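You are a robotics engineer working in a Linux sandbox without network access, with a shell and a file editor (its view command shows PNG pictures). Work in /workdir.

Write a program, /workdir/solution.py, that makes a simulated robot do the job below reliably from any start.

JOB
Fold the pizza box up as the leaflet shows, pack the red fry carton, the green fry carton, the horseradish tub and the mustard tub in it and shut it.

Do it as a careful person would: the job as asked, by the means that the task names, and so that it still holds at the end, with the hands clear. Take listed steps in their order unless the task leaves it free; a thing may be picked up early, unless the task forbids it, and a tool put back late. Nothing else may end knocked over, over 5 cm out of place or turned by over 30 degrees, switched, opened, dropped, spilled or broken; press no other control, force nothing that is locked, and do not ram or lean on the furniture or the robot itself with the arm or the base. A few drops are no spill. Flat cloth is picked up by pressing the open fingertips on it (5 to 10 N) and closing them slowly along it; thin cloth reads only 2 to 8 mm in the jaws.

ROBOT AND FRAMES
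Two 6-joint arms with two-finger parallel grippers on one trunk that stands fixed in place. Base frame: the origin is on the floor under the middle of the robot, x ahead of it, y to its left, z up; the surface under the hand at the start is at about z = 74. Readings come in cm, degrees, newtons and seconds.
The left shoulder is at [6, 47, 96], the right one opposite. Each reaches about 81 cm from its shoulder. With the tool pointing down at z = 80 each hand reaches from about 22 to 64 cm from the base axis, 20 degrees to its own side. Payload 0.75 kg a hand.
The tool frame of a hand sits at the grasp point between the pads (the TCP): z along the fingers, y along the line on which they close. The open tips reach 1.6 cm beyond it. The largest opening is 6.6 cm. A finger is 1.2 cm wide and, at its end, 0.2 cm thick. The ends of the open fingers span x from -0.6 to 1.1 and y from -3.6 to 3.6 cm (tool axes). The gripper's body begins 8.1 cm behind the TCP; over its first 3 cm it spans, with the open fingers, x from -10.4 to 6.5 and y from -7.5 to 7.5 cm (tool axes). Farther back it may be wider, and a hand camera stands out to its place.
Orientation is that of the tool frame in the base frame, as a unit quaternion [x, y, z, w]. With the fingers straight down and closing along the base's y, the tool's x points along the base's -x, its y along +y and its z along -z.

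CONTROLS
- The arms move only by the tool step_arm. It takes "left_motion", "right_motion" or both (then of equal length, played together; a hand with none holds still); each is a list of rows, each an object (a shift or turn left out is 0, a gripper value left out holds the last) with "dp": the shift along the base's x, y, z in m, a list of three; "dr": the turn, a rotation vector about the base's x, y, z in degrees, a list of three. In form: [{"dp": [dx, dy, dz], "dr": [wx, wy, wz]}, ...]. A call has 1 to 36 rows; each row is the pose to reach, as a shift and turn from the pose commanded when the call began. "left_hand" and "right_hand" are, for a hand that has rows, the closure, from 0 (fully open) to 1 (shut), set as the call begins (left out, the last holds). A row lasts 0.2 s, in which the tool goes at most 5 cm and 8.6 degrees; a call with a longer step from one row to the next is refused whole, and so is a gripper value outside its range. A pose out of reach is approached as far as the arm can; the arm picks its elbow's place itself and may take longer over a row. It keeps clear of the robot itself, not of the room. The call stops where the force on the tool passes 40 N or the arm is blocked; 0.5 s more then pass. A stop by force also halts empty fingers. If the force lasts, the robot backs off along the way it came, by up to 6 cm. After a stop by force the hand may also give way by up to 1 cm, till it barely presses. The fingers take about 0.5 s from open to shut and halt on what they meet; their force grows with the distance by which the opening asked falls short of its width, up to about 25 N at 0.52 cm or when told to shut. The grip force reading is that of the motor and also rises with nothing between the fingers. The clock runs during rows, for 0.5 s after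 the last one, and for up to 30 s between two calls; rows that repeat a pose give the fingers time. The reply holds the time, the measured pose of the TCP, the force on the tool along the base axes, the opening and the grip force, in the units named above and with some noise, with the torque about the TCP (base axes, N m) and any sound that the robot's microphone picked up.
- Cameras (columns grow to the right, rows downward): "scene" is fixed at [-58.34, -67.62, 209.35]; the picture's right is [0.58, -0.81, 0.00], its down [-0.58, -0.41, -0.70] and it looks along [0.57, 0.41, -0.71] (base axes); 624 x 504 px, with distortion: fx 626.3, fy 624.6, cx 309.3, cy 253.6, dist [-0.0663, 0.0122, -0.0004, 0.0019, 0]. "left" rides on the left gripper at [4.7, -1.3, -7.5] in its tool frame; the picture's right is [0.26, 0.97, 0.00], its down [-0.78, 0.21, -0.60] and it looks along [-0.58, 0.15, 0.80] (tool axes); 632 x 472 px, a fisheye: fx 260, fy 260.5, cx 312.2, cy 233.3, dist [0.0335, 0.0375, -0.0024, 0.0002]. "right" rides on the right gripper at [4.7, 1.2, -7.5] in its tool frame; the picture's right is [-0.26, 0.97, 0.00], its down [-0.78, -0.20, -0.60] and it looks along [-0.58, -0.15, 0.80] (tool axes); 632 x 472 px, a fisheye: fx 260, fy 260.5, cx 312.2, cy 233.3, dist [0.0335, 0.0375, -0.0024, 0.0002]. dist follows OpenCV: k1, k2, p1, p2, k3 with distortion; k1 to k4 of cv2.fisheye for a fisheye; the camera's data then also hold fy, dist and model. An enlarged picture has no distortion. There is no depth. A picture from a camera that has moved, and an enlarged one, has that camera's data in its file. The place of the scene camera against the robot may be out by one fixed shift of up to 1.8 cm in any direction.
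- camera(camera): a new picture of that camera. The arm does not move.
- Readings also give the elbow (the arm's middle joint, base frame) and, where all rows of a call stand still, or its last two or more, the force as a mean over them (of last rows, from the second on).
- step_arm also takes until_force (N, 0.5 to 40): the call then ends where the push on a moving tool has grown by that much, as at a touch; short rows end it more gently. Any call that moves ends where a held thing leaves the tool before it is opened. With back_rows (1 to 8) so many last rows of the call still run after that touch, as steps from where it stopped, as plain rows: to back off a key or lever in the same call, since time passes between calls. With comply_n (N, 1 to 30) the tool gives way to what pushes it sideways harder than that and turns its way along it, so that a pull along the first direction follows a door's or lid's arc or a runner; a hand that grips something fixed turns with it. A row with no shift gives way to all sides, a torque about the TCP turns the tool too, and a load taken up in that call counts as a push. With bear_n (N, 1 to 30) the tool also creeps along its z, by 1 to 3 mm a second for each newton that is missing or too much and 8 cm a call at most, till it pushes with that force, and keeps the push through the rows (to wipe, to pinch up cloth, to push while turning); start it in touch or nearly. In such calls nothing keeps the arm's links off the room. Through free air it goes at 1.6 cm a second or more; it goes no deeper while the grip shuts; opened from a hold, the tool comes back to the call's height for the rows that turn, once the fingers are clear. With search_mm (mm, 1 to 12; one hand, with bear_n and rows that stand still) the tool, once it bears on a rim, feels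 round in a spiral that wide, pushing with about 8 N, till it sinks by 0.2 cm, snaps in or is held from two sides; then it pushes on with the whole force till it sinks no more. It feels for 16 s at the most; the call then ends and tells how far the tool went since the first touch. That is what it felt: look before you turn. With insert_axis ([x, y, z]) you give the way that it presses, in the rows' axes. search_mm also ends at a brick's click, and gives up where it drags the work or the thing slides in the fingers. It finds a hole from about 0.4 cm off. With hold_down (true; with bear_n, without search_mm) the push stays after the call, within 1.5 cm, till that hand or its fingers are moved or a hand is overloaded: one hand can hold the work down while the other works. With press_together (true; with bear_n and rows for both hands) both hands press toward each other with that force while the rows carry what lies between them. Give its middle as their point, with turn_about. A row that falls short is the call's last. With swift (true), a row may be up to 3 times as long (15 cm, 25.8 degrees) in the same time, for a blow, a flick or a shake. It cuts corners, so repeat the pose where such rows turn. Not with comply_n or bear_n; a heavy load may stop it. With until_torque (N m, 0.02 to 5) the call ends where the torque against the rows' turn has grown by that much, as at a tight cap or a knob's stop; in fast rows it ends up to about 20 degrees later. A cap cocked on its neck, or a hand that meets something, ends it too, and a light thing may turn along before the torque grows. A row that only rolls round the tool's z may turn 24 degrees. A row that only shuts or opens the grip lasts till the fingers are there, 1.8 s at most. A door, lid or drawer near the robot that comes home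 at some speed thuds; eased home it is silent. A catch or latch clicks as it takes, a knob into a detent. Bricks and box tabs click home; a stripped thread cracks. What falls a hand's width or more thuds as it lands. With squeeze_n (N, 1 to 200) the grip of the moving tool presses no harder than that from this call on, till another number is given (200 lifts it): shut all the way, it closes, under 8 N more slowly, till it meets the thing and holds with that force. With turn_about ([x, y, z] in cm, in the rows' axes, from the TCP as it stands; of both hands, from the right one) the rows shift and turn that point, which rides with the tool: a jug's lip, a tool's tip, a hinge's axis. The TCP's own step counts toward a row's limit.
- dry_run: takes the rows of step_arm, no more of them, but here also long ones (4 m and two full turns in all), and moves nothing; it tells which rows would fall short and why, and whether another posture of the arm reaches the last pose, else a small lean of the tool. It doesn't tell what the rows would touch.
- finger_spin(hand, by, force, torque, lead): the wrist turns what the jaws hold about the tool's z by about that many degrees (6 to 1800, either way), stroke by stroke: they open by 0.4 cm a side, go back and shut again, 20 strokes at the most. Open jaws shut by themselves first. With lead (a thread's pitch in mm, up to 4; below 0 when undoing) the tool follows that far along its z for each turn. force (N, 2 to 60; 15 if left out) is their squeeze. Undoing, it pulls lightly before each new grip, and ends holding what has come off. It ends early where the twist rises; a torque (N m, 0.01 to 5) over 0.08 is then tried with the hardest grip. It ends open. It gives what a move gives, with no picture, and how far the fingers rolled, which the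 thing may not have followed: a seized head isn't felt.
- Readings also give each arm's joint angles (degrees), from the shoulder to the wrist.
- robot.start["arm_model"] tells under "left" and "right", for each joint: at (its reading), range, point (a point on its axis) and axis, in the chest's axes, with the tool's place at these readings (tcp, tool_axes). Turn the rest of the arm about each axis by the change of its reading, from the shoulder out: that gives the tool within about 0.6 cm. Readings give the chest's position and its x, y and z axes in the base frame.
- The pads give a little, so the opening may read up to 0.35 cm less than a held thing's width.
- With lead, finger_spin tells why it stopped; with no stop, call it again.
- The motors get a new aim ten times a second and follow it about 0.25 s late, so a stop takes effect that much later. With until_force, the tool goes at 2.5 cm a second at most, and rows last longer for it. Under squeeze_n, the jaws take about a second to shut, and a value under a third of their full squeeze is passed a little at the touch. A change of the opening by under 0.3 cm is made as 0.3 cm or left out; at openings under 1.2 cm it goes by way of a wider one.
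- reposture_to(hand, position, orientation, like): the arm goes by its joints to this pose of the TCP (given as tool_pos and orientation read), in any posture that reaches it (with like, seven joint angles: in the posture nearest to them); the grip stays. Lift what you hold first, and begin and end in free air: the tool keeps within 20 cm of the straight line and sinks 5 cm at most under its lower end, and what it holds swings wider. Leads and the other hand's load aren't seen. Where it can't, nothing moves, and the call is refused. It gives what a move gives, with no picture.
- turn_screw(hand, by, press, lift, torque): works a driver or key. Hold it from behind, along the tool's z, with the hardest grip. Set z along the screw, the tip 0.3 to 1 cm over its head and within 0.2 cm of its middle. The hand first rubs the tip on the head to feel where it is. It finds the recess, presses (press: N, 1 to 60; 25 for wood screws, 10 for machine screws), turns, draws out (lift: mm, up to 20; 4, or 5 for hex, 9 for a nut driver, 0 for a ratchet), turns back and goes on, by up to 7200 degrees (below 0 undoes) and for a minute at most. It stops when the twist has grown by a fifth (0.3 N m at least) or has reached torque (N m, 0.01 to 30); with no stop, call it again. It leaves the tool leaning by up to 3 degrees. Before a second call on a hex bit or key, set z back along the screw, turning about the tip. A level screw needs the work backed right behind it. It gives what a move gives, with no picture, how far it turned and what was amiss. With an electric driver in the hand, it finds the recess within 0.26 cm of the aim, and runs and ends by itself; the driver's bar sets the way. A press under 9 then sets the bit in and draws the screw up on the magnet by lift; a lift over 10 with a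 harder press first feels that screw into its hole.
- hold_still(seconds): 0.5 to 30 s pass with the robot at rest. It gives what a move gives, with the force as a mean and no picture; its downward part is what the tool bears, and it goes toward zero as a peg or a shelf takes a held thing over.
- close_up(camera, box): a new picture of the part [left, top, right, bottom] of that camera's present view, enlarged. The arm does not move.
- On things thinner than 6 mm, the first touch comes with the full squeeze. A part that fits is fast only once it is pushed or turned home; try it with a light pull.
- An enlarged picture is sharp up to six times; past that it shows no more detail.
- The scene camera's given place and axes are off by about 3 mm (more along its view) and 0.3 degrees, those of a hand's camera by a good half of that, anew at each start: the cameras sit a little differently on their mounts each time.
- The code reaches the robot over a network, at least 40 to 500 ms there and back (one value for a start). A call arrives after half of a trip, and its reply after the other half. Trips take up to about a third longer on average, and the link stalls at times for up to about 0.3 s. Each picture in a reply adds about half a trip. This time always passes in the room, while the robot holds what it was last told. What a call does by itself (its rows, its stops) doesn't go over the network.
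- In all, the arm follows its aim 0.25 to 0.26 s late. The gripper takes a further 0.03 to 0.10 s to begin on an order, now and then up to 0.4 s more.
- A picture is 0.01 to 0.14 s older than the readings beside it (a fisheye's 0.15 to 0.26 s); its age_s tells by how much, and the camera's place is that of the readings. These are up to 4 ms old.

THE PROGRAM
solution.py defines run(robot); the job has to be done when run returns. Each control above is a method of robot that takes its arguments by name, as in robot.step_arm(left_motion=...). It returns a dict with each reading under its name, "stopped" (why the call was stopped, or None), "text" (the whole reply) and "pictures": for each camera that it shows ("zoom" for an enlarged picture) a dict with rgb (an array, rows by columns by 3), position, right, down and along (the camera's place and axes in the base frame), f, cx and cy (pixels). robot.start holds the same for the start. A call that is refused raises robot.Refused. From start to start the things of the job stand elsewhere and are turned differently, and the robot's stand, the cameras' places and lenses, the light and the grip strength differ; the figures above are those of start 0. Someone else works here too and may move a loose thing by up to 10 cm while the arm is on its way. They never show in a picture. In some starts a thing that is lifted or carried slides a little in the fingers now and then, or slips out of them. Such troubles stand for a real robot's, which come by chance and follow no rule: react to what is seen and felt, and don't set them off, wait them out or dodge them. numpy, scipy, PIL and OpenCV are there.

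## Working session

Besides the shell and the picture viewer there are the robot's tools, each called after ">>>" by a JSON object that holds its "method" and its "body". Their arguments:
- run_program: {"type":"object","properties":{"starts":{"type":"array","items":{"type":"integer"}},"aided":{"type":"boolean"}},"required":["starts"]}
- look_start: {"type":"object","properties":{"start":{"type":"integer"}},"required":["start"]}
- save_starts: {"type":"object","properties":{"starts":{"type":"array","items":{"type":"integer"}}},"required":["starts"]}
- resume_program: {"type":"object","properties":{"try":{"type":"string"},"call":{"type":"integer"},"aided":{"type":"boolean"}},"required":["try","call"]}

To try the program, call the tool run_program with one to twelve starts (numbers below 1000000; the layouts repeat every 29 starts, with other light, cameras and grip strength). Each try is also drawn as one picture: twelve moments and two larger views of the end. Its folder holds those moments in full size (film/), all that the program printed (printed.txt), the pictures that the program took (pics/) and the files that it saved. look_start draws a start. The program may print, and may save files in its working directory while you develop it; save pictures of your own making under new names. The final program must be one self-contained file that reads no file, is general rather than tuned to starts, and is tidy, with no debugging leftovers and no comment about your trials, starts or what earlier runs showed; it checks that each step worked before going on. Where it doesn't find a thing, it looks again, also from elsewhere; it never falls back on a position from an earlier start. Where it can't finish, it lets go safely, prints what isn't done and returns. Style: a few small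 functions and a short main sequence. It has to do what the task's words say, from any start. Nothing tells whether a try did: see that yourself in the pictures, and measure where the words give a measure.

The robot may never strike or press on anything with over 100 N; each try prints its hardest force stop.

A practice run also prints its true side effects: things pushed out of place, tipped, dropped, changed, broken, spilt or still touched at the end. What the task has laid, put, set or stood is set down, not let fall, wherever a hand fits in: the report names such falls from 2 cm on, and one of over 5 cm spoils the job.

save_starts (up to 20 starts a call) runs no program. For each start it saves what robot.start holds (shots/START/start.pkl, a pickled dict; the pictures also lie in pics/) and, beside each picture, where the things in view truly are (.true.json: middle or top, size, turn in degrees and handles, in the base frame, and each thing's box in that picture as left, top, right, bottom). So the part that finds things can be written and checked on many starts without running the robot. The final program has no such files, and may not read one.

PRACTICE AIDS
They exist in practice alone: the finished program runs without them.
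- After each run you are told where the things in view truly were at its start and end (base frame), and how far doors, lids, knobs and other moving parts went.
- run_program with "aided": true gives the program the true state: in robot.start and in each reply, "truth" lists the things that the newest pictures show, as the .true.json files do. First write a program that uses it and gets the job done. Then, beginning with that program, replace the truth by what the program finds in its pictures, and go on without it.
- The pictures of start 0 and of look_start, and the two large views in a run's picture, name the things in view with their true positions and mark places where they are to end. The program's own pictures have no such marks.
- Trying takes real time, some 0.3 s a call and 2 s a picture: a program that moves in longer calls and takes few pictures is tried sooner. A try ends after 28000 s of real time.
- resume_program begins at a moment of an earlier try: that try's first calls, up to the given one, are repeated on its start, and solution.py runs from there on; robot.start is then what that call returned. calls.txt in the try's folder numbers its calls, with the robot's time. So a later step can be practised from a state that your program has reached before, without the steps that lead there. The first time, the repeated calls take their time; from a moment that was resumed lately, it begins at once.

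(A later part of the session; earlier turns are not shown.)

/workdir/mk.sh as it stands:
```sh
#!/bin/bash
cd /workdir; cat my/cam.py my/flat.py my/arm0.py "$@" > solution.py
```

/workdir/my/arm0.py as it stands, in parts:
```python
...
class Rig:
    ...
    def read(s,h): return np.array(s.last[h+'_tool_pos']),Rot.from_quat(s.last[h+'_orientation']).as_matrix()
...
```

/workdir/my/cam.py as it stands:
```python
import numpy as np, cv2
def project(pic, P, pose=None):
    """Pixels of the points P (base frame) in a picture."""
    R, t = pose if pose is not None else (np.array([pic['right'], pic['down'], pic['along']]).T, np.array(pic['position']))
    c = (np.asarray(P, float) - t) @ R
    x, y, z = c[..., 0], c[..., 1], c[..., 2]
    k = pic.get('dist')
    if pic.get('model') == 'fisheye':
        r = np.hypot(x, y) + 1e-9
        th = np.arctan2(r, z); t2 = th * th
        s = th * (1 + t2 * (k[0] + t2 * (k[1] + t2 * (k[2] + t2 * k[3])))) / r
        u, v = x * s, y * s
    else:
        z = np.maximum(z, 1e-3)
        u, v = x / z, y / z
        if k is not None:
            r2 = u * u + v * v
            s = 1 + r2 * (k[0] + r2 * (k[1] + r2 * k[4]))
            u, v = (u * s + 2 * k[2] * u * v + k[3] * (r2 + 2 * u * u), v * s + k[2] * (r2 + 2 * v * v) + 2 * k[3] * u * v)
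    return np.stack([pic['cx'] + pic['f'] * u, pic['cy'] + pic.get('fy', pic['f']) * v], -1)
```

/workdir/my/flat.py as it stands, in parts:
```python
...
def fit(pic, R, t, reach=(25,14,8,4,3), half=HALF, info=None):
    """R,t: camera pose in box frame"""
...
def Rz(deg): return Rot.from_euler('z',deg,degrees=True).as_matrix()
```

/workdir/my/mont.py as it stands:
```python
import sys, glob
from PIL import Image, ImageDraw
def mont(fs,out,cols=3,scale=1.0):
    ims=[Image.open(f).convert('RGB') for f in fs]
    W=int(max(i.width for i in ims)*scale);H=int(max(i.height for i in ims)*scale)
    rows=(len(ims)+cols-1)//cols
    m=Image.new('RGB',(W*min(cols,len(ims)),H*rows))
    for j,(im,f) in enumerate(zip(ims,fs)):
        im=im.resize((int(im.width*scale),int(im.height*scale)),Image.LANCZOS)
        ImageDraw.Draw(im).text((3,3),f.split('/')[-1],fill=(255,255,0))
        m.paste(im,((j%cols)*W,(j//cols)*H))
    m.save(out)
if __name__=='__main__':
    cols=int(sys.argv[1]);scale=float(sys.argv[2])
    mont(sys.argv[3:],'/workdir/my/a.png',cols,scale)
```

```bash
cd /workdir; cat > my/arm.py <<'EOF'
import pickle, time
np.set_printoptions(precision=2,suppress=True,linewidth=200)
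def turn(v):
    return cv2.Rodrigues(np.radians(np.asarray(v, float)))[0]
def angle_vec(R):
    return Rot.from_matrix(R).as_rotvec(degrees=True)
def pose(p=(0, 0, 0), R=np.eye(3)):
    T = np.eye(4); T[:3, :3] = R; T[:3, 3] = p
    return T
def inv(T):
    return pose(-T[:3, :3].T @ T[:3, 3], T[:3, :3].T)
def carry(T, P):
    return np.asarray(P, float) @ T[:3, :3].T + T[:3, 3]
def gap(A, B):
    return np.r_[B[:3, 3] - A[:3, 3], angle_vec(B[:3, :3] @ A[:3, :3].T)]
def nudge(T, d):
    return pose(T[:3, 3] + d[:3], turn(d[3:]) @ T[:3, :3])
def unit(v):
    return np.asarray(v, float) / np.linalg.norm(v)
DOWN = np.diag([-1., 1, -1])
JOINTS = [0, 1, 3, 4, 5, 6]
FRICTION = np.array([0.3, 0.5, 0.45, 0.17, 0.18, 0.33])
SAG = np.array([0, 0.9, 0.45, 0, 0, 0])
class Arm:
    def __init__(self, name, start):
        m = start['arm_model'][name]
        self.name = name
        self.axes = [unit(m['axis'][j]) for j in JOINTS]
        self.points = np.array(m['point'])[JOINTS] + start['chest position']
        self.zero = np.array(m['at'])[JOINTS]
        self.limits = np.array(m['range'])[JOINTS]
        self.home = pose(np.add(m['tcp'], start['chest position']), Rot.from_matrix(np.array(m['tool_axes']).T).as_matrix())
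        self.error = np.zeros(15)
        self.q = self.zero.copy()
        self.bias = -SAG.copy()
        self.side = np.zeros(6)
        self.goal = self.q.copy()
        self.sent = pose(self.chain(self.q + self.bias)[0][:3, 3], DOWN)
        p = start['pictures'][name]
        self.mount = inv(self.home) @ pose(p['position'], Rot.from_matrix(np.array([p['right'], p['down'], p['along']]).T).as_matrix())
    def chain(self, q):
        T, axes, points = np.eye(4), [], []
        for a, c, d in zip(self.axes, self.points, q - self.zero):
            axes.append(T[:3, :3] @ a); points.append(carry(T, c))
            R = turn(a * d)
            T = T @ pose(c - R @ c, R)
        T = T @ self.home
        return T, np.r_[np.radians(np.cross(axes, T[:3, 3] - points)).T, np.transpose(axes)], points
    def tool(self, q=None, error=None):
        e = self.error if error is None else error
        return pose(e[6:9]) @ self.chain((self.q if q is None else q) + e[:6])[0]
    def eye(self, q=None, error=None):
        e = self.error if error is None else error
        return self.tool(q, e) @ self.mount @ pose(e[9:12], turn(e[12:15]))
    def solve(self, T, q):
        T = pose(-self.error[6:9]) @ T
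        q = q + self.error[:6]
        w = np.array([1, 1, 1, .2, .2, .2])
        for _ in range(40):
            A, J, _ = self.chain(q)
            d = gap(A, T) * w
            if np.linalg.norm(d) < 0.003: break
            J = J * w[:, None]
            step = np.linalg.solve(J.T @ J + 1e-4 * np.eye(6), J.T @ d)
            q = np.clip(q + step * min(1, 15 / np.abs(step).max()), self.limits[:, 0] + 3, self.limits[:, 1] - 3)
        return q - self.error[:6], np.linalg.norm(d)
    def plan(self, way, v, w):
        T0, q, out = self.tool(self.goal), self.goal, []
        for T in way:
            d = gap(T0, T)
            n = max(1, int(np.ceil(max(np.linalg.norm(d[:3]) / v, np.linalg.norm(d[3:]) / w))))
            for k in range(1, n + 1):
                q, miss = self.solve(nudge(T0, d * k / n), q)
                if miss > 0.3: print('UNREACH', self.name, nudge(T0, d * k / n)[:3, 3], miss, q)
                out.append(q)
            T0 = T
        return out
    def rows(self, qs):
        out, sent = [], self.sent
        for q in qs:
            self.side = np.clip(self.side + (q - self.goal) / 0.1, -1, 1)
            self.goal = q
            self.sent = self.chain(q + self.bias + FRICTION * self.side)[0]
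            d = gap(sent, self.sent)
            out.append({'dp': (d[:3] / 100).tolist(), 'dr': d[3:].tolist()})
        return out
    def learn(self):
        self.bias += np.clip(self.goal - self.q, -1, 1)
        self.goal = self.q.copy()
class Rig:
    def __init__(s, robot):
        s.robot = robot; s.truth = {}; s.n=0
        s.L, s.R = s.arms = [Arm(h, robot.start) for h in ('left', 'right')]
        s.note(robot.start)
    def note(s, r):
        for t in r.get('truth', []): s.truth[t['name'].replace('pizza box ', '')] = t
        if 'left_tool_pos' in r:
            s.last = r
            for a in s.arms:
                a.q = np.array(r[a.name + '_joint angles'])[JOINTS]; a.force = np.array(r[a.name + '_wrist_force']); a.opening = r[a.name + '_finger_gap']
        return r
    def play(s, paths, grip={}, rest=0, **kw):
        n = max(map(len, paths.values())) + rest
        for k in range(0, n, 36):
            args = dict(kw)
            for a, qs in paths.items():
                args[a.name + '_motion'] = a.rows((qs + [qs[-1]] * n)[k:min(n, k + 36)])
                if a in grip: args[a.name + '_hand'] = grip[a]
            r = s.note(s.robot.step_arm(**args)); s.n+=1
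            if r['stopped']:
                print('STOP', r['stopped'])
                for a in paths:
                    a.goal = a.q.copy(); a.sent = a.chain(a.q + a.bias + FRICTION * a.side)[0]
                break
        return r
    def move(s, ways, v=3.0, w=6.0, **kw):
        return s.play({a: a.plan(x if isinstance(x, list) else [x], v, w) for a, x in ways.items()}, **kw)
    def place(s, ways, tol=0.12, **kw):
        s.move(ways, **kw)
        for k in range(3):
            todo = {}
            for a, x in ways.items():
                T = x[-1] if isinstance(x, list) else x
                a.learn()
                if np.linalg.norm(gap(a.tool(), T)[:3]) > tol: todo[a] = T
            if not todo or k == 2: break
            s.move(todo, rest=1)
    def box(s):
        b = s.truth['pizza box']; o = np.array(b['centre']); o[2] = 74
        return pose(o, Rz(b['yaw']))
    def look(s, a):
        n = getattr(a, 'name', a)
        s.n+=1
        return s.note(s.robot.camera(camera=n))['pictures'][n]
    def angles(s): return {k: t['now'] for k, t in s.truth.items() if 'now' in t and abs(t['now']) > 0.5}
PRIOR = np.array([1, 1, 1, 3, 3, 4, .7, .7, .5, .15, .15, .15, .17, .17, .17])
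def calibrate(arm, views):
    """views: (q, true camera pose)"""
    def res(e):
        out = []
        for q, C in views:
            tip = inv(arm.mount)
            out.append(gap(arm.eye(q, e) @ tip, C @ tip) / [.06, .06, .06, .15, .15, .15])
        return np.concatenate(out + [e / PRIOR])
    r = least_squares(res, arm.error, loss='soft_l1', f_scale=2)
    arm.error = r.x
    return r.fun[:-15].reshape(-1, 6) * [.06, .06, .06, .15, .15, .15]
def sight(g, arm, B, pic=None):
    pic = g.look(arm) if pic is None else pic
    C = inv(B) @ arm.eye()
    R, t, n, rms = fit(pic, C[:3, :3], C[:3, 3], reach=(30, 20, 12, 7, 4, 3))
    return arm.q.copy(), B @ pose(t, R), n, rms
EOF
sed -i 's/arm0.py/arm.py/' mk.sh
cat > my/e3.py <<'EOF'
def run(robot):
    g=Rig(robot); B=g.box(); views={a:[] for a in g.arms}
    def rep(a,T=None,pic=None):
        q,C,n,rms=sight(g,a,B,pic)
        pred=gap(a.eye()@inv(a.mount),C@inv(a.mount))
        print(a.name,n,round(rms,2),'pred err',pred,'place err',None if T is None else gap(T,a.tool()),g.n)
        if n>50:
            views[a].append((q,C)); r=calibrate(a,views[a])
    for a in g.arms: rep(a,pic=robot.start['pictures'][a.name])
    x=B[0,3]-6
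    g.move({g.R:pose((35,-30,100),DOWN)})
    for p,r in [((x,15,88),(0,0,0)),((x,15,86),(0,0,-70)),((x,22,84),(-30,0,0)),((x+6,10,84),(-20,-30,0)),((x+4,20,86),(0,0,-130)),((x+6,20,83),(0,20,0)),((x,5,81),(-40,0,-30)),((x+8,15,82),(0,0,20))]:
        T=pose(p,turn(r)@DOWN); g.place({g.L:T}); rep(g.L,T)
    g.move({g.L:pose((38,40,100),DOWN)})
    for p,r in [((x,-10,88),(0,0,0)),((x,-10,86),(0,0,70)),((x,5,84),(30,0,0)),((x+6,-5,84),(20,-30,0)),((x-3,-10,86),(0,0,130)),((x,-18,83),(0,20,0)),((x,10,81),(45,0,20)),((x+4,-10,82),(0,0,-20))]:
        T=pose(p,turn(r)@DOWN); g.place({g.R:T}); rep(g.R,T)
    for a in g.arms: print(a.name,calibrate(a,views[a]).std(0),a.error)
    pickle.dump(([views[a] for a in g.arms],{k:v for k,v in robot.start.items()}),open('log.pkl','wb'))
EOF
./mk.sh my/e3.py
```

```text
(no output)
```

>>> {"method": "run_program", "body": {"starts": [1], "aided": true}}

```text
start 1: the program ran to its end; ended at 98 s after 56 calls; force stops 0; side effects: none; picture: runs/010_start1/film.png
truly, at the start (base frame, cm): pizza box middle [48.9, 13.9, 74.1], turned 177.0 degrees; red fry carton middle [39.0, -29.2, 75.2], turned 73.0 degrees; pizza box inside top [48.9, 13.7, 74.3], turned 177.0 degrees; green fry carton middle [58.0, -34.5, 75.2], turned -54.0 degrees; horseradish tub middle [42.1, 42.7, 75.3], turned 2.0 degrees; mustard tub middle [65.9, 35.0, 75.3], turned 125.0 degrees; pizza box right lid wing middle [36.8, -10.0, 74.1], turned to 0.0 degrees (shut 90.0, open 0.0); pizza box right back ear middle [36.5, 2.2, 74.1], turned to 0.0 degrees (shut 90.0, open 0.0); pizza box lid middle [47.6, -10.2, 74.1], turned to 0.0 degrees (shut 90.0, open 0.0); pizza box right front ear middle [37.7, 26.7, 74.1], turned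 to -0.0 degrees (shut 90.0, open 0.0); pizza box right side middle [37.1, 14.5, 74.1], turned to 0.0 degrees (shut 90.0, open 0.0); pizza box back wall middle [48.2, 1.5, 74.1], turned to -0.0 degrees (shut 90.0, open 0.0); pizza box lid flap middle [47.0, -21.6, 74.1], turned to 0.0 degrees (shut 90.0, open 0.0); pizza box front wall middle [49.5, 26.2, 74.1], turned to -0.0 degrees (shut 90.0, open 0.0); pizza box wall top middle [49.7, 29.1, 74.1], turned to -0.0 degrees (shut 90.0, open 0.0); pizza box inner wall middle [49.8, 32.1, 74.1], turned to -0.0 degrees (shut 90.0, open 0.0)
truly, at the end (base frame, cm): pizza box middle [48.9, 13.9, 74.1], turned 177.0 degrees; red fry carton middle [39.0, -29.2, 75.2], turned 73.0 degrees; pizza box inside top [48.9, 13.7, 74.3], turned 177.0 degrees; green fry carton middle [58.0, -34.5, 75.2], turned -54.0 degrees; horseradish tub middle [42.1, 42.7, 75.3], turned 2.0 degrees; mustard tub middle [65.9, 35.0, 75.3], turned 125.0 degrees; pizza box lid middle [47.6, -10.2, 74.1], turned to 0.0 degrees (shut 90.0, open 0.0); pizza box right lid wing middle [36.8, -10.0, 74.1], turned to 0.0 degrees (shut 90.0, open 0.0); pizza box lid flap middle [47.0, -21.6, 74.1], turned to 0.0 degrees (shut 90.0, open 0.0); pizza box left lid wing middle [58.4, -11.2, 74.1], turned to 0.0 degrees (shut 90.0, open 0.0); pizza box back wall middle [48.2, 1.5, 74.1], turned to -0.0 degrees (shut 90.0, open 0.0); pizza box right back ear middle [36.5, 2.2, 74.1], turned to 0.0 degrees (shut 90.0, open 0.0); pizza box left back ear middle [60.0, 1.0, 74.1], turned to 0.0 degrees (shut 90.0, open 0.0); box leaflet middle [74.3, -5.4, 87.3], turned -96.0 degrees; pizza box right side middle [37.1, 14.5, 74.1], turned to 0.0 degrees (shut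 90.0, open 0.0); pizza box left side middle [60.7, 13.2, 74.1], turned to 0.0 degrees (shut 90.0, open 0.0)
truly, parts that move: pizza box right lid wing turns from 90 (shut) to 0 (open) degrees: 0 at the start, 0 to 0 on the way, 0 at the end; pizza box right back ear turns from 90 (shut) to 0 (open) degrees: 0 at the start, 0 to 0 on the way, 0 at the end; pizza box lid turns from 90 (shut) to 0 (open) degrees: 0 at the start, 0 to 0 on the way, 0 at the end; pizza box right front ear turns from 90 (shut) to 0 (open) degrees: -0 at the start, -0 to -0 on the way, -0 at the end; pizza box right side turns from 90 (shut) to 0 (open) degrees: 0 at the start, 0 to 0 on the way, 0 at the end; pizza box back wall turns from 90 (shut) to 0 (open) degrees: -0 at the start, -0 to -0 on the way, -0 at the end; pizza box lid flap turns from 90 (shut) to 0 (open) degrees: 0 at the start, 0 to 0 on the way, 0 at the end; pizza box front wall turns from 90 (shut) to 0 (open) degrees: -0 at the start, -0 to -0 on the way, -0 at the end
left 174 0.14 pred err [-0.02 -0.23  0.12 -0.78 -1.17 -1.99] place err None 0
right 164 0.16 pred err [ 0.24  0.34 -0.21 -2.62 -4.78  3.23] place err None 0
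left 95 0.13 pred err [-0.07  0.04 -0.13 -0.01 -0.07 -0.07] place err [ 0.27  0.11 -0.04 -0.02 -0.15  0.54] 5
left 123 0.14 pred err [ 0.04 -0.14  0.02 -0.02 -0.03  0.09] place err [-0.1   0.02 -0.02  0.07  0.13 -0.06] 7
left 141 0.14 pred err [-0.11  0.04  0.01  0.1  -0.23  0.02] place err [ 0.02  0.05 -0.06 -0.11  0.3   0.79] 10
left 76 0.16 pred err [-0.07 -0.08 -0.05 -0.12  0.01 -0.16] place err [-0.13 -0.01 -0.1   0.61  0.06 -0.06] 14
left 137 0.15 pred err [-0.02  0.11  0.01 -0.02  0.   -0.  ] place err [ 0.07  0.04  0.09 -0.07  0.22 -0.12] 17
left 66 0.13 pred err [ 0.    0.03 -0.02 -0.06 -0.01 -0.05] place err [-0.02 -0.08  0.01  0.2  -0.39  0.17] 19
left 100 0.16 pred err [-0.03  0.01  0.01  0.01 -0.1   0.11] place err [ 0.06  0.18 -0.06  0.48  0.51  0.24] 23
left 78 0.16 pred err [ 0.03 -0.04  0.06 -0.06 -0.11 -0.04] place err [-0.06 -0.14 -0.14 -0.    0.01  0.13] 27
right 90 0.16 pred err [ 0.04  0.18  0.09 -0.07 -0.22 -0.04] place err [ 0.06  0.09  0.02 -0.03 -0.05  0.25] 31
right 135 0.1 pred err [ 0.11 -0.09  0.05 -0.3   0.05 -0.02] place err [-0.15 -0.14 -0.11 -0.52  0.32 -0.12] 35
right 118 0.19 pred err [ 0.12 -0.09  0.07 -0.02  0.04 -0.2 ] place err [-0.01 -0.17 -0.14 -0.27  0.42 -0.18] 39
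right 93 0.15 pred err [ 0.13  0.01  0.06  0.07  0.1  -0.12] place err [ 0.08 -0.   -0.03 -0.31 -0.32  0.12] 42
right 148 0.17 pred err [-0.01 -0.05 -0.01 -0.25 -0.09  0.03] place err [ 0.06  0.09 -0.02  0.18 -0.24  0.2 ] 45
right 88 0.14 pred err [ 0.08  0.02  0.05 -0.14 -0.15 -0.01] place err [-0.08 -0.03 -0.   -0.05  0.29 -0.02] 48
right 98 0.12 pred err [-0.02 -0.08 -0.07 -0.11  0.04 -0.1 ] place err [-0.38  0.08 -0.77 -0.49  0.42  0.03] 52
right 57 0.16 pred err [-0.1   0.01 -0.05 -0.07  0.02  0.15] place err [ 0.2  -0.13  0.25  0.01 -0.24 -0.15] 56
left [0.02 0.03 0.03 0.02 0.07 0.06] [ 0.16  0.12 -0.12 -0.27 -1.49 -1.86 -0.49  0.05  0.1   0.06  0.03  0.    0.01 -0.05 -0.04]
right [0.06 0.02 0.04 0.06 0.08 0.07] [ 1.79 -0.01  0.4  -5.7  -0.44 -0.29 -0.07  0.53 -0.07  0.04 -0.04 -0.09  0.09 -0.05 -0.05]
```

```bash
cd /workdir; head -8 runs/010_start1/printed.txt
```

```text
left 174 0.14 pred err [-0.02 -0.23  0.12 -0.78 -1.17 -1.99] place err None 0
right 164 0.16 pred err [ 0.24  0.34 -0.21 -2.62 -4.78  3.23] place err None 0
left 95 0.13 pred err [-0.07  0.04 -0.13 -0.01 -0.07 -0.07] place err [ 0.27  0.11 -0.04 -0.02 -0.15  0.54] 5
left 123 0.14 pred err [ 0.04 -0.14  0.02 -0.02 -0.03  0.09] place err [-0.1   0.02 -0.02  0.07  0.13 -0.06] 7
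left 141 0.14 pred err [-0.11  0.04  0.01  0.1  -0.23  0.02] place err [ 0.02  0.05 -0.06 -0.11  0.3   0.79] 10
left 76 0.16 pred err [-0.07 -0.08 -0.05 -0.12  0.01 -0.16] place err [-0.13 -0.01 -0.1   0.61  0.06 -0.06] 14
left 137 0.15 pred err [-0.02  0.11  0.01 -0.02  0.   -0.  ] place err [ 0.07  0.04  0.09 -0.07  0.22 -0.12] 17
left 66 0.13 pred err [ 0.    0.03 -0.02 -0.06 -0.01 -0.05] place err [-0.02 -0.08  0.01  0.2  -0.39  0.17] 19
```

```bash
cd /workdir; cat > my/t6.py <<'EOF'
import sys,pickle
exec(open('my/cam.py').read()); exec(open('my/flat.py').read()); exec(open('my/arm.py').read())
out=[]
for i,h,s in ((2,'right',1),(2,'left',-1),(28,'right',1)):
    st=pickle.load(open(f'shots/{i}/start.pkl','rb')); a=Arm(h,st); p=st['pictures'][h]
    S=60
    xs=np.arange(-4.5,4.5,1/S); zs=np.arange(-6.5,2.5,1/S); X,Z=np.meshgrid(xs,zs)
    for y in (-s*3.3,):
        uv=project(p,np.stack([X,X*0+y,Z],-1),(a.mount[:3,:3],a.mount[:3,3])).astype(np.float32)
        w=cv2.remap(p['rgb'],uv[...,0],uv[...,1],cv2.INTER_CUBIC); w=(255*(w/255.)**0.45).astype(np.uint8).copy()
        for x in range(-4,5): cv2.line(w,(int((x+4.5)*S),0),(int((x+4.5)*S),540),(255,255,0) if x==0 else (90,130,200),1)
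        for z in range(-6,3): cv2.line(w,(0,int((z+6.5)*S)),(540,int((z+6.5)*S)),(255,255,0) if z==0 else (90,130,200),1)
        out.append(w)
cv2.imwrite('my/a.png',np.hstack(out)[...,::-1])
EOF
python3 my/t6.py
```

```text
(no output)
```

View /workdir/my/a.png

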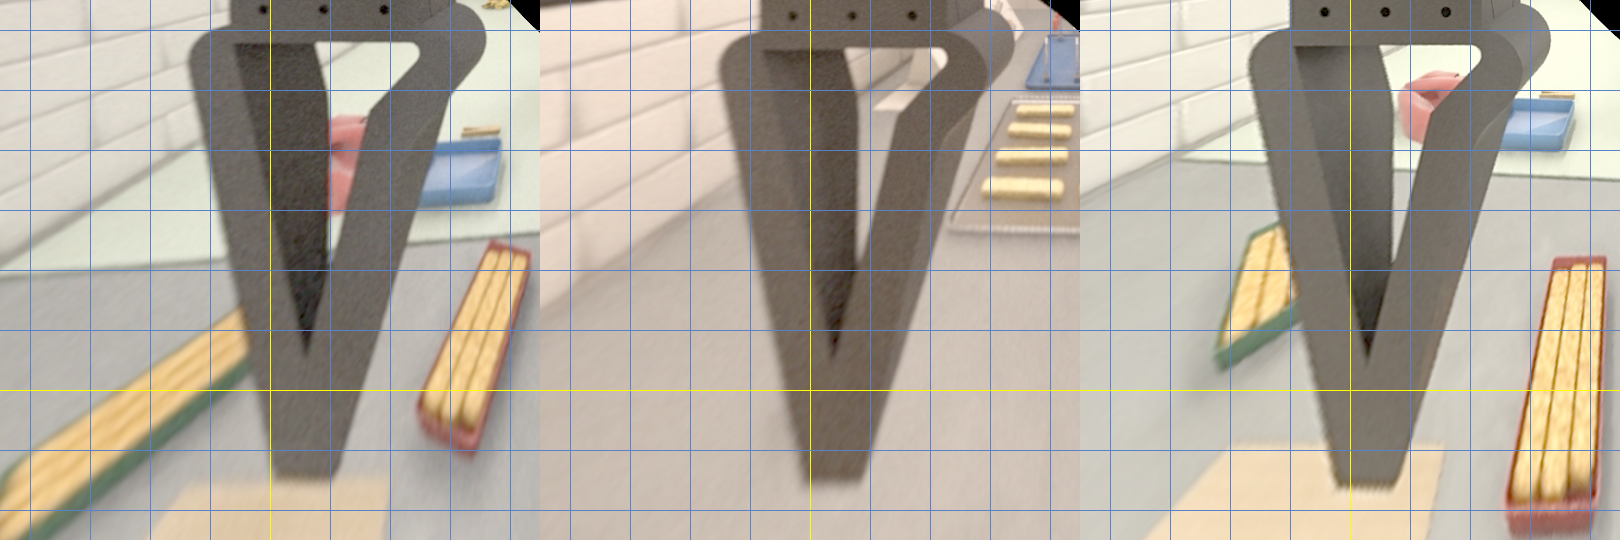

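```bash
cd /workdir; cat > my/t7.py <<'EOF'
import sys,pickle
exec(open('my/cam.py').read()); exec(open('my/flat.py').read()); exec(open('my/arm.py').read())
out=[]
for i in (2,23,0,7):
    st=pickle.load(open(f'shots/{i}/start.pkl','rb')); p=st['pictures']['scene']; im=cv2.resize((255*(p['rgb']/255.)**0.7).astype(np.uint8),None,fx=1.4,fy=1.4)
    def line(a,b,c): cv2.polylines(im,[(project(p,np.linspace(a,b,20))*1.4).astype(np.int32)],False,c,1)
    for z,c in ((83.3,(255,0,0)),(78,(0,255,0))):
        line((19,-60,z),(19,60,z),c); line((19,60,z),(-20,60,z),c); line((19,-60,z),(-20,-60,z),c)
    line((25,-40,74),(25,70,74),(0,0,255))
    out.append(cv2.copyMakeBorder(im,0,720-im.shape[0],0,900-im.shape[1],0))
cv2.imwrite('my/a.png',np.vstack([np.hstack(out[:2]),np.hstack(out[2:])])[...,::-1])
EOF
python3 my/t7.py
```

```text
(no output)
```

View /workdir/my/a.png

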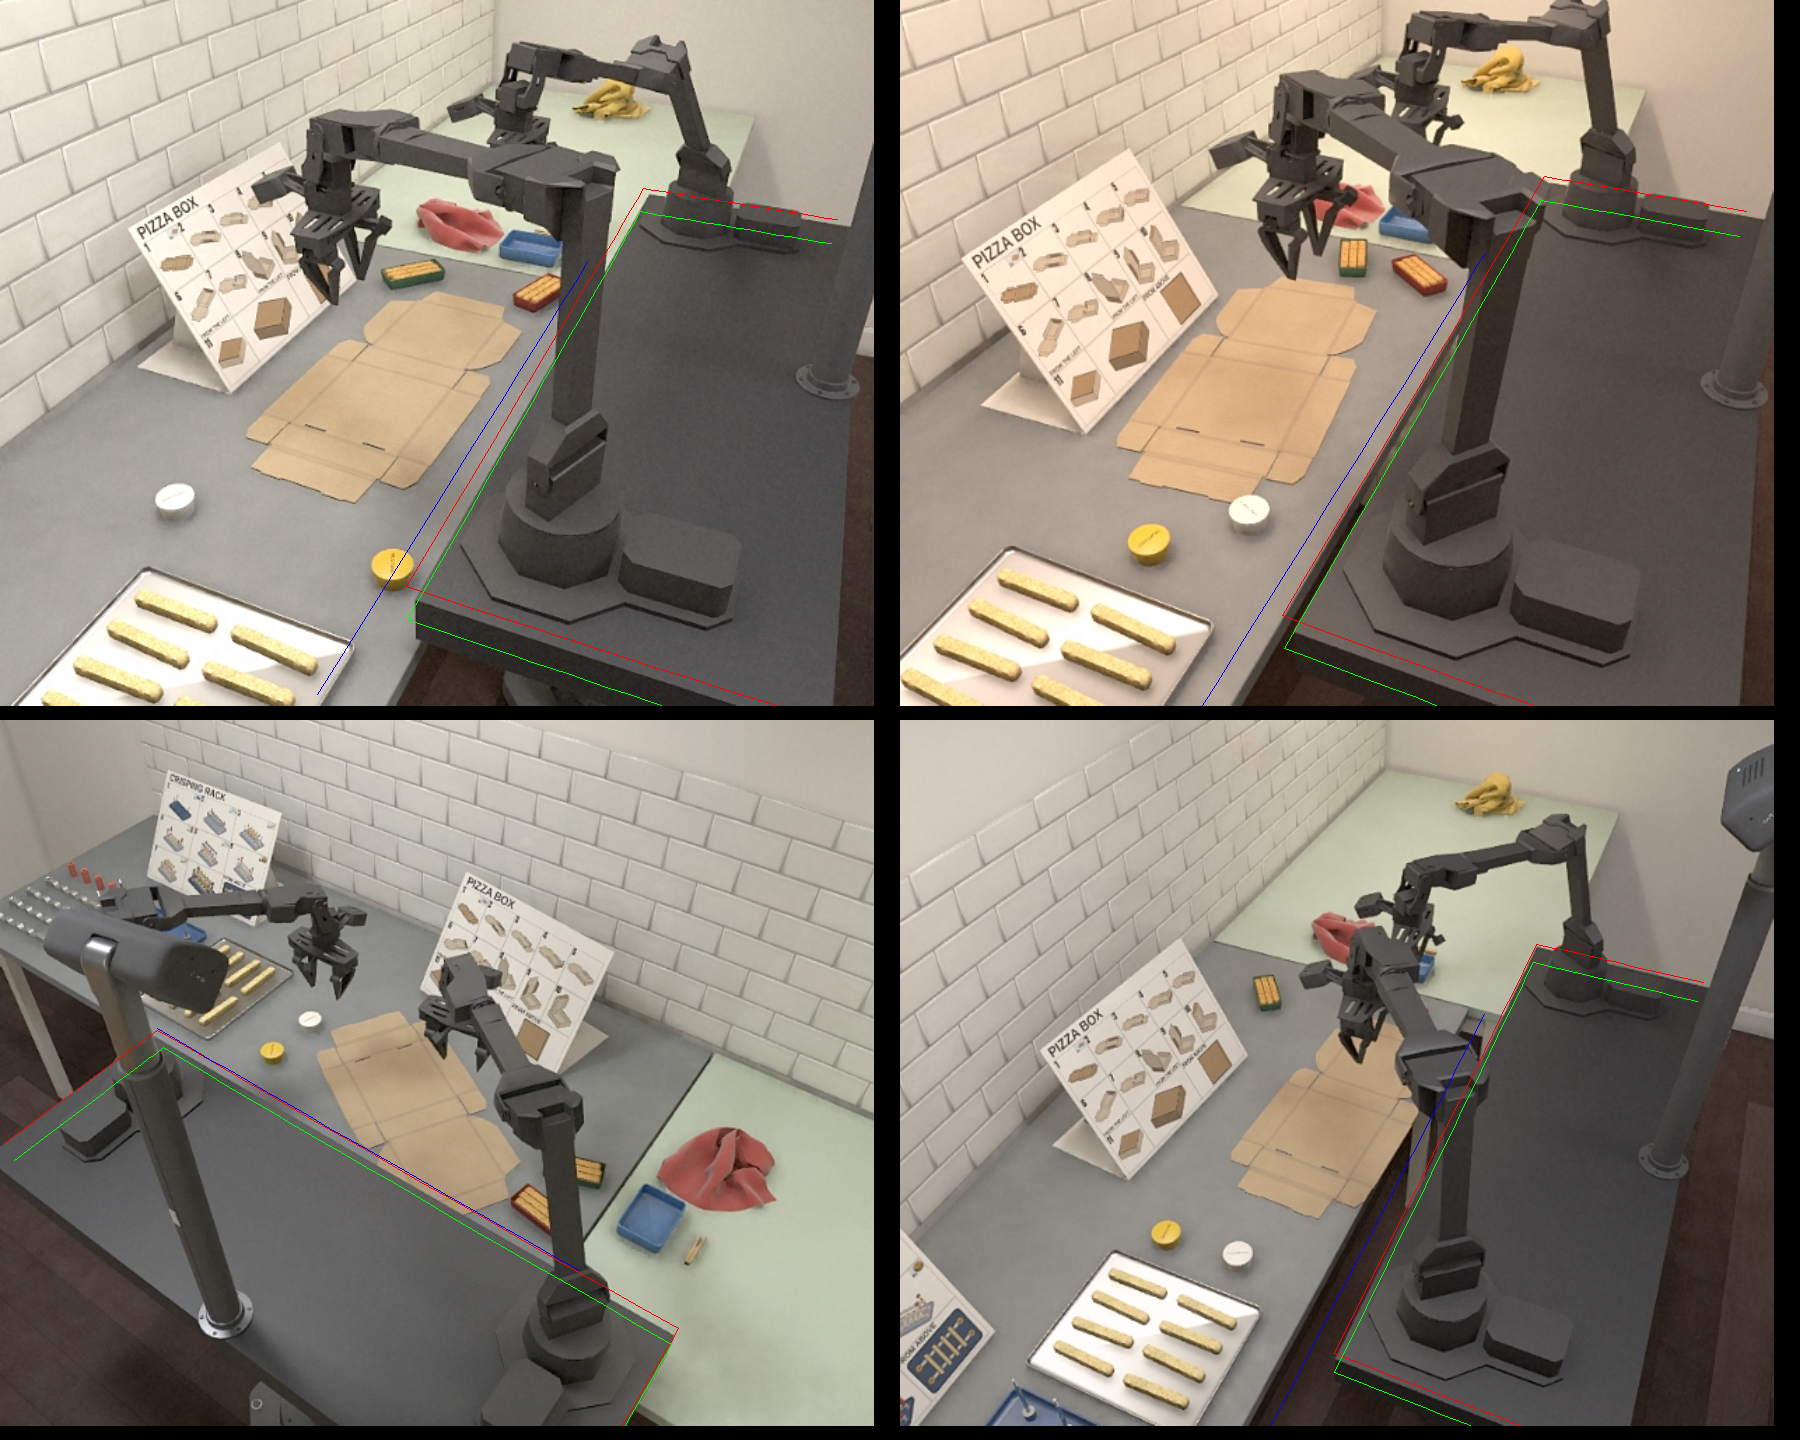

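```bash
cd /workdir; cat > my/x.py <<'EOF'
TIP=np.array([0.27,0,1.6])
def hand(tip,along,close,y=0.0):
    """tool pose with the fingertip (at tool y) on tip"""
    z=unit(along); c=unit(np.asarray(close,float)-z*np.dot(close,z)); R=np.array([np.cross(c,z),c,z]).T
    return pose(np.asarray(tip,float)-R@(TIP+[0,y,0]),R)
def tipof(a,y=0.0): return carry(a.tool(),TIP+[0,y,0])
def lean(dx,dy): return unit([np.tan(np.radians(dx)),np.tan(np.radians(dy)),-1])
def calib_all(g,robot):
    B=g.box(); views={a:[] for a in g.arms}
    def rep(a,pic=None):
        q,C,n,rms=sight(g,a,B,pic)
        if n>50: views[a].append((q,C)); calibrate(a,views[a])
        else: print('bad view',n)
    for a in g.arms: rep(a,robot.start['pictures'][a.name])
    x=B[0,3]-6
    for (pl,rl),(pr,rr) in zip([((x,22,86),(0,0,-60)),((x+2,22,84),(-30,0,0)),((x+6,20,85),(0,0,-130))],[((x,-12,86),(0,0,70)),((x,-8,84),(30,0,0)),((x+3,-12,85),(0,0,130))]):
        g.move({g.L:pose(pl,turn(rl)@DOWN),g.R:pose(pr,turn(rr)@DOWN)},rest=1)
        for a in g.arms: rep(a)
    g.move({g.L:pose((x,25,90),DOWN),g.R:pose((x,-15,90),DOWN)})
    for a in g.arms: a.learn(); print(a.name,calibrate(a,views[a]).std(0),a.error)
def save(g,name):
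    pickle.dump([{k:v for k,v in a.__dict__.items()} for a in g.arms]+[g.truth],open('/workdir/my/state_%s.pkl'%name,'wb')); print('saved',name,'at call',g.n)
def load(robot,name):
    g=Rig.__new__(Rig); g.robot=robot; S=pickle.load(open('/workdir/my/state_%s.pkl'%name,'rb')); g.truth=S[2]; g.n=0
    g.L,g.R=g.arms=[Arm.__new__(Arm),Arm.__new__(Arm)]
    for a,d in zip(g.arms,S): a.__dict__.update(d)
    g.note(robot.start); return g
def st(g,B,tag,*arms):
    b=g.truth['pizza box']
    print(tag,*[f"{a.name[0]} {carry(inv(B),tipof(a,y))} F{B[:3,:3].T@a.force}" for a,y in arms],'box',b['centre'],b['yaw'],b['tilt'],g.angles())
def snap(g,B,c=(0,0,3),r=17):
    if not hasattr(g,'scene'): g.scene=g.look('scene')
    uv=project(g.scene,carry(B,c)); s=g.scene['f']*r/np.linalg.norm(carry(B,c)-g.scene['position'])
    g.n+=1
    return g.note(g.robot.close_up(camera='scene',box=[int(max(0,uv[0]-s*1.24)),int(max(0,uv[1]-s)),int(min(623,uv[0]+s*1.24)),int(min(503,uv[1]+s))]))['pictures']['zoom']
EOF
cat > my/e4.py <<'EOF'
def run(robot):
    g=Rig(robot); calib_all(g,robot); B=g.box(); L,R=g.arms
    try: save(g,'c5')
    except Exception as e: print(e)
    hold=lambda z: B@hand((0,7,z),lean(-15,-35),(1,0,0))
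    g.place({R:hold(3)},grip={R:1.0})
    for z in (1,0.3,-0.5,-1.5,-2.5):
        g.move({R:hold(z)},v=1); st(g,B,z,(R,0))
    f=lambda x,z: B@hand((x,-5,z),lean(10,20),(-1,0,0),3.3)
    g.place({L:f(-15.3,3)},grip={L:0.0}); st(g,B,'above',(L,3.3))
    for z in (1,0,-0.7):
        g.move({L:f(-15.3,z)},v=1); st(g,B,z,(L,3.3))
    for x in (-14.6,-14.2,-13.9):
        g.move({L:f(x,-0.5)},v=0.3); st(g,B,x,(L,3.3))
    snap(g,B,(-10,-3,3),10); g.look(L)
    for a in (0,5,10,20,30,45,60,75):
        r=4.75; g.move({L:f(-9.15-r*np.cos(np.radians(a)),r*np.sin(np.radians(a)))},v=0.3); st(g,B,a,(L,3.3))
        if a in (20,60): snap(g,B,(-10,-3,3),10)
    g.move({L:f(-17,6)},v=1); snap(g,B); st(g,B,'end',(L,3.3))
EOF
./mk.sh my/x.py my/e4.py
```

```text
(no output)
```

>>> {"method": "run_program", "body": {"starts": [5], "aided": true}}

```text
start 5: the program ran to its end; ended at 54 s after 39 calls; force stops 0; side effects: fry box is still touched; picture: runs/011_start5/film.png
truly, at the start (base frame, cm): pizza box middle [41.1, 10.1, 74.1], turned -168.0 degrees; red fry carton middle [51.9, -34.3, 75.2], turned -29.0 degrees; pizza box inside top [41.2, 9.9, 74.3], turned -168.0 degrees; green fry carton middle [68.0, -22.2, 75.2], turned 116.0 degrees; horseradish tub middle [34.0, 35.9, 75.3], turned -116.0 degrees; mustard tub middle [47.6, 41.4, 75.3], turned 103.0 degrees; pizza box front wall middle [38.6, 22.1, 74.1], turned to -0.0 degrees (shut 90.0, open 0.0); pizza box wall top middle [38.0, 25.1, 74.1], turned to -0.0 degrees (shut 90.0, open 0.0); pizza box inner wall middle [37.4, 27.9, 74.1], turned to -0.0 degrees (shut 90.0, open 0.0); pizza box left front ear middle [50.2, 24.5, 74.1], turned to -0.0 degrees (shut 90.0, open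 0.0); pizza box right front ear middle [27.1, 19.6, 74.1], turned to -0.0 degrees (shut 90.0, open 0.0); pizza box right back ear middle [32.1, -4.3, 74.1], turned to 0.0 degrees (shut 90.0, open 0.0); pizza box left side middle [52.7, 12.5, 74.1], turned to 0.0 degrees (shut 90.0, open 0.0); pizza box right lid wing middle [35.6, -16.1, 74.1], turned to 0.0 degrees (shut 90.0, open 0.0); pizza box right side middle [29.6, 7.6, 74.1], turned to 0.0 degrees (shut 90.0, open 0.0); pizza box back wall middle [43.7, -2.0, 74.1], turned to -0.0 degrees (shut 90.0, open 0.0)
truly, at the end (base frame, cm): pizza box middle [42.3, 11.4, 74.1], turned -169.0 degrees; red fry carton middle [51.9, -34.3, 75.2], turned -29.0 degrees; pizza box inside top [42.3, 11.2, 74.3], turned -169.0 degrees; green fry carton middle [68.0, -22.2, 75.2], turned 116.0 degrees; horseradish tub middle [34.0, 35.9, 75.3], turned -116.0 degrees; mustard tub middle [47.6, 41.4, 75.3], turned 103.0 degrees; pizza box back wall middle [44.7, -0.7, 74.1], turned to 0.1 degrees (shut 90.0, open 0.0); pizza box left side middle [53.9, 13.7, 74.1], turned to 0.0 degrees (shut 90.0, open 0.0); pizza box left front ear middle [51.4, 25.7, 74.2], turned to 0.1 degrees (shut 90.0, open 0.0); pizza box right back ear middle [33.2, -3.0, 74.2], turned to 0.1 degrees (shut 90.0, open 0.0); pizza box left back ear middle [56.3, 1.7, 74.2], turned to 0.2 degrees (shut 90.0, open 0.0); pizza box right side middle [30.7, 9.0, 74.2], turned to 0.2 degrees (shut 90.0, open 0.0); pizza box lid middle [47.1, -12.3, 74.2], turned to -0.1 degrees (shut 90.0, open 0.0); pizza box front wall middle [39.9, 23.5, 74.2], turned to 0.4 degrees (shut 90.0, open 0.0); pizza box wall top middle [39.3, 26.4, 74.2], turned to -0.0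 degrees (shut 90.0, open 0.0); pizza box right lid wing middle [36.6, -14.7, 74.2], turned to 0.0 degrees (shut 90.0, open 0.0)
truly, parts that move: pizza box front wall turns from 90 (shut) to 0 (open) degrees: -0 at the start, -0 to 0.4 on the way, 0.4 at the end; pizza box wall top turns from 90 (shut) to 0 (open) degrees: -0 at the start, -0 to -0 on the way, -0 at the end; pizza box inner wall turns from 90 (shut) to 0 (open) degrees: -0 at the start, -0 to -0 on the way, 0 at the end; pizza box left front ear turns from 90 (shut) to 0 (open) degrees: -0 at the start, -0 to 0.2 on the way, 0.1 at the end; pizza box right front ear turns from 90 (shut) to 0 (open) degrees: -0 at the start, -0 to -0 on the way, -0 at the end; pizza box right back ear turns from 90 (shut) to 0 (open) degrees: 0 at the start, 0 to 0.1 on the way, 0.1 at the end; pizza box left side turns from 90 (shut) to 0 (open) degrees: 0 at the start, -0.1 to 0.1 on the way, 0 at the end; pizza box right lid wing turns from 90 (shut) to 0 (open) degrees: 0 at the start, 0 to 0 on the way, 0 at the end
left [0.04 0.04 0.02 0.05 0.04 0.12] [-0.02  0.64 -0.29 -1.2   1.22  0.23  0.11 -0.15  0.32  0.11  0.12 -0.12 -0.06  0.03  0.01]
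right [0.1  0.01 0.1  0.04 0.11 0.12] [ 0.37  0.29 -0.05 -3.21  1.1  -0.1  -0.01  0.5  -0.01  0.2   0.02  0.01 -0.04  0.05  0.01]
saved c5 at call 10
1 r [-0.18  6.88  1.25] F[6.75 3.88 5.  ] box [41.1, 10.1, 74.1] -168.0 0 {}
0.3 r [-0.16  6.83  0.71] F[7.82 4.06 7.3 ] box [41.2, 10.1, 74.1] -168.0 0 {}
-0.5 r [-0.44  6.69  0.65] F[ 8.73  6.43 10.7 ] box [41.4, 10.4, 74.1] -168.0 0 {}
-1.5 r [-0.92  6.24  0.74] F[ 7.59  6.36 16.8 ] box [41.8, 10.8, 74.1] -168.0 0 {}
-2.5 r [-1.33  5.88  0.66] F[10.82  7.62 22.7 ] box [42.1, 11.3, 74.1] -168.0 0 {}
above l [-15.33  -5.     2.89] F[ 9.3  -6.27  2.  ] box [42.2, 11.3, 74.1] -168.0 0 {}
1 l [-15.46  -5.01   1.06] F[-0.61  0.03  3.5 ] box [42.2, 11.3, 74.1] -168.0 0 {}
0 l [-15.48  -5.14   0.41] F[10.37 -8.44  7.7 ] box [42.2, 11.3, 74.1] -168.0 0 {}
-0.7 l [-15.67  -4.9    0.36] F[ 12.85 -10.71  14.1 ] box [42.2, 11.3, 74.1] -169.0 0 {}
-14.6 l [-15.67  -4.93   0.45] F[-10.33   5.77   2.9 ] box [42.3, 11.3, 74.1] -169.0 0 {}
-14.2 l [-15.56  -4.92   0.43] F[-13.19   7.71   0.3 ] box [42.3, 11.3, 74.1] -169.0 0 {}
-13.9 l [-15.43  -4.93   0.48] F[-13.18   6.28   2.  ] box [42.3, 11.3, 74.1] -169.0 0 {}
0 l [-15.04  -5.07   0.45] F[-11.11   5.43  -0.5 ] box [42.3, 11.4, 74.1] -169.0 0 {}
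5 l [-14.59  -5.11   0.5 ] F[-11.31   6.9   -1.8 ] box [42.3, 11.4, 74.1] -169.0 0 {}
10 l [-14.13  -5.1    0.56] F[-10.7    5.95  -3.8 ] box [42.3, 11.4, 74.1] -169.0 0 {}
20 l [-13.46  -4.98   0.97] F[-7.2   5.11 -5.7 ] box [42.3, 11.4, 74.1] -169.0 0 {}
30 l [-13.07  -5.05   1.79] F[-9.38  6.39 -4.6 ] box [42.3, 11.4, 74.1] -169.0 0 {}
45 l [-12.48  -5.     2.8 ] F[-10.31   6.79  -3.5 ] box [42.3, 11.4, 74.1] -169.0 0 {}
60 l [-11.58  -4.94   3.62] F[-10.14   6.65  -4.1 ] box [42.3, 11.4, 74.1] -169.0 0 {}
75 l [-10.4   -4.83   4.19] F[-9.39  6.8  -4.5 ] box [42.3, 11.4, 74.1] -169.0 0 {}
end l [-17.03  -5.17   5.91] F[10.94 -7.23  0.9 ] box [42.3, 11.4, 74.1] -169.0 0 {}
```

```bash
cd /workdir; head -12 runs/011_start5/printed.txt; python3 my/mont.py 3 0.9 $(ls runs/011_start5/pics/*.png | tail -5)
```

```text
left [0.04 0.04 0.02 0.05 0.04 0.12] [-0.02  0.64 -0.29 -1.2   1.22  0.23  0.11 -0.15  0.32  0.11  0.12 -0.12 -0.06  0.03  0.01]
right [0.1  0.01 0.1  0.04 0.11 0.12] [ 0.37  0.29 -0.05 -3.21  1.1  -0.1  -0.01  0.5  -0.01  0.2   0.02  0.01 -0.04  0.05  0.01]
saved c5 at call 10
1 r [-0.18  6.88  1.25] F[6.75 3.88 5.  ] box [41.1, 10.1, 74.1] -168.0 0 {}
0.3 r [-0.16  6.83  0.71] F[7.82 4.06 7.3 ] box [41.2, 10.1, 74.1] -168.0 0 {}
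-0.5 r [-0.44  6.69  0.65] F[ 8.73  6.43 10.7 ] box [41.4, 10.4, 74.1] -168.0 0 {}
-1.5 r [-0.92  6.24  0.74] F[ 7.59  6.36 16.8 ] box [41.8, 10.8, 74.1] -168.0 0 {}
-2.5 r [-1.33  5.88  0.66] F[10.82  7.62 22.7 ] box [42.1, 11.3, 74.1] -168.0 0 {}
above l [-15.33  -5.     2.89] F[ 9.3  -6.27  2.  ] box [42.2, 11.3, 74.1] -168.0 0 {}
1 l [-15.46  -5.01   1.06] F[-0.61  0.03  3.5 ] box [42.2, 11.3, 74.1] -168.0 0 {}
0 l [-15.48  -5.14   0.41] F[10.37 -8.44  7.7 ] box [42.2, 11.3, 74.1] -168.0 0 {}
-0.7 l [-15.67  -4.9    0.36] F[ 12.85 -10.71  14.1 ] box [42.2, 11.3, 74.1] -169.0 0 {}
```

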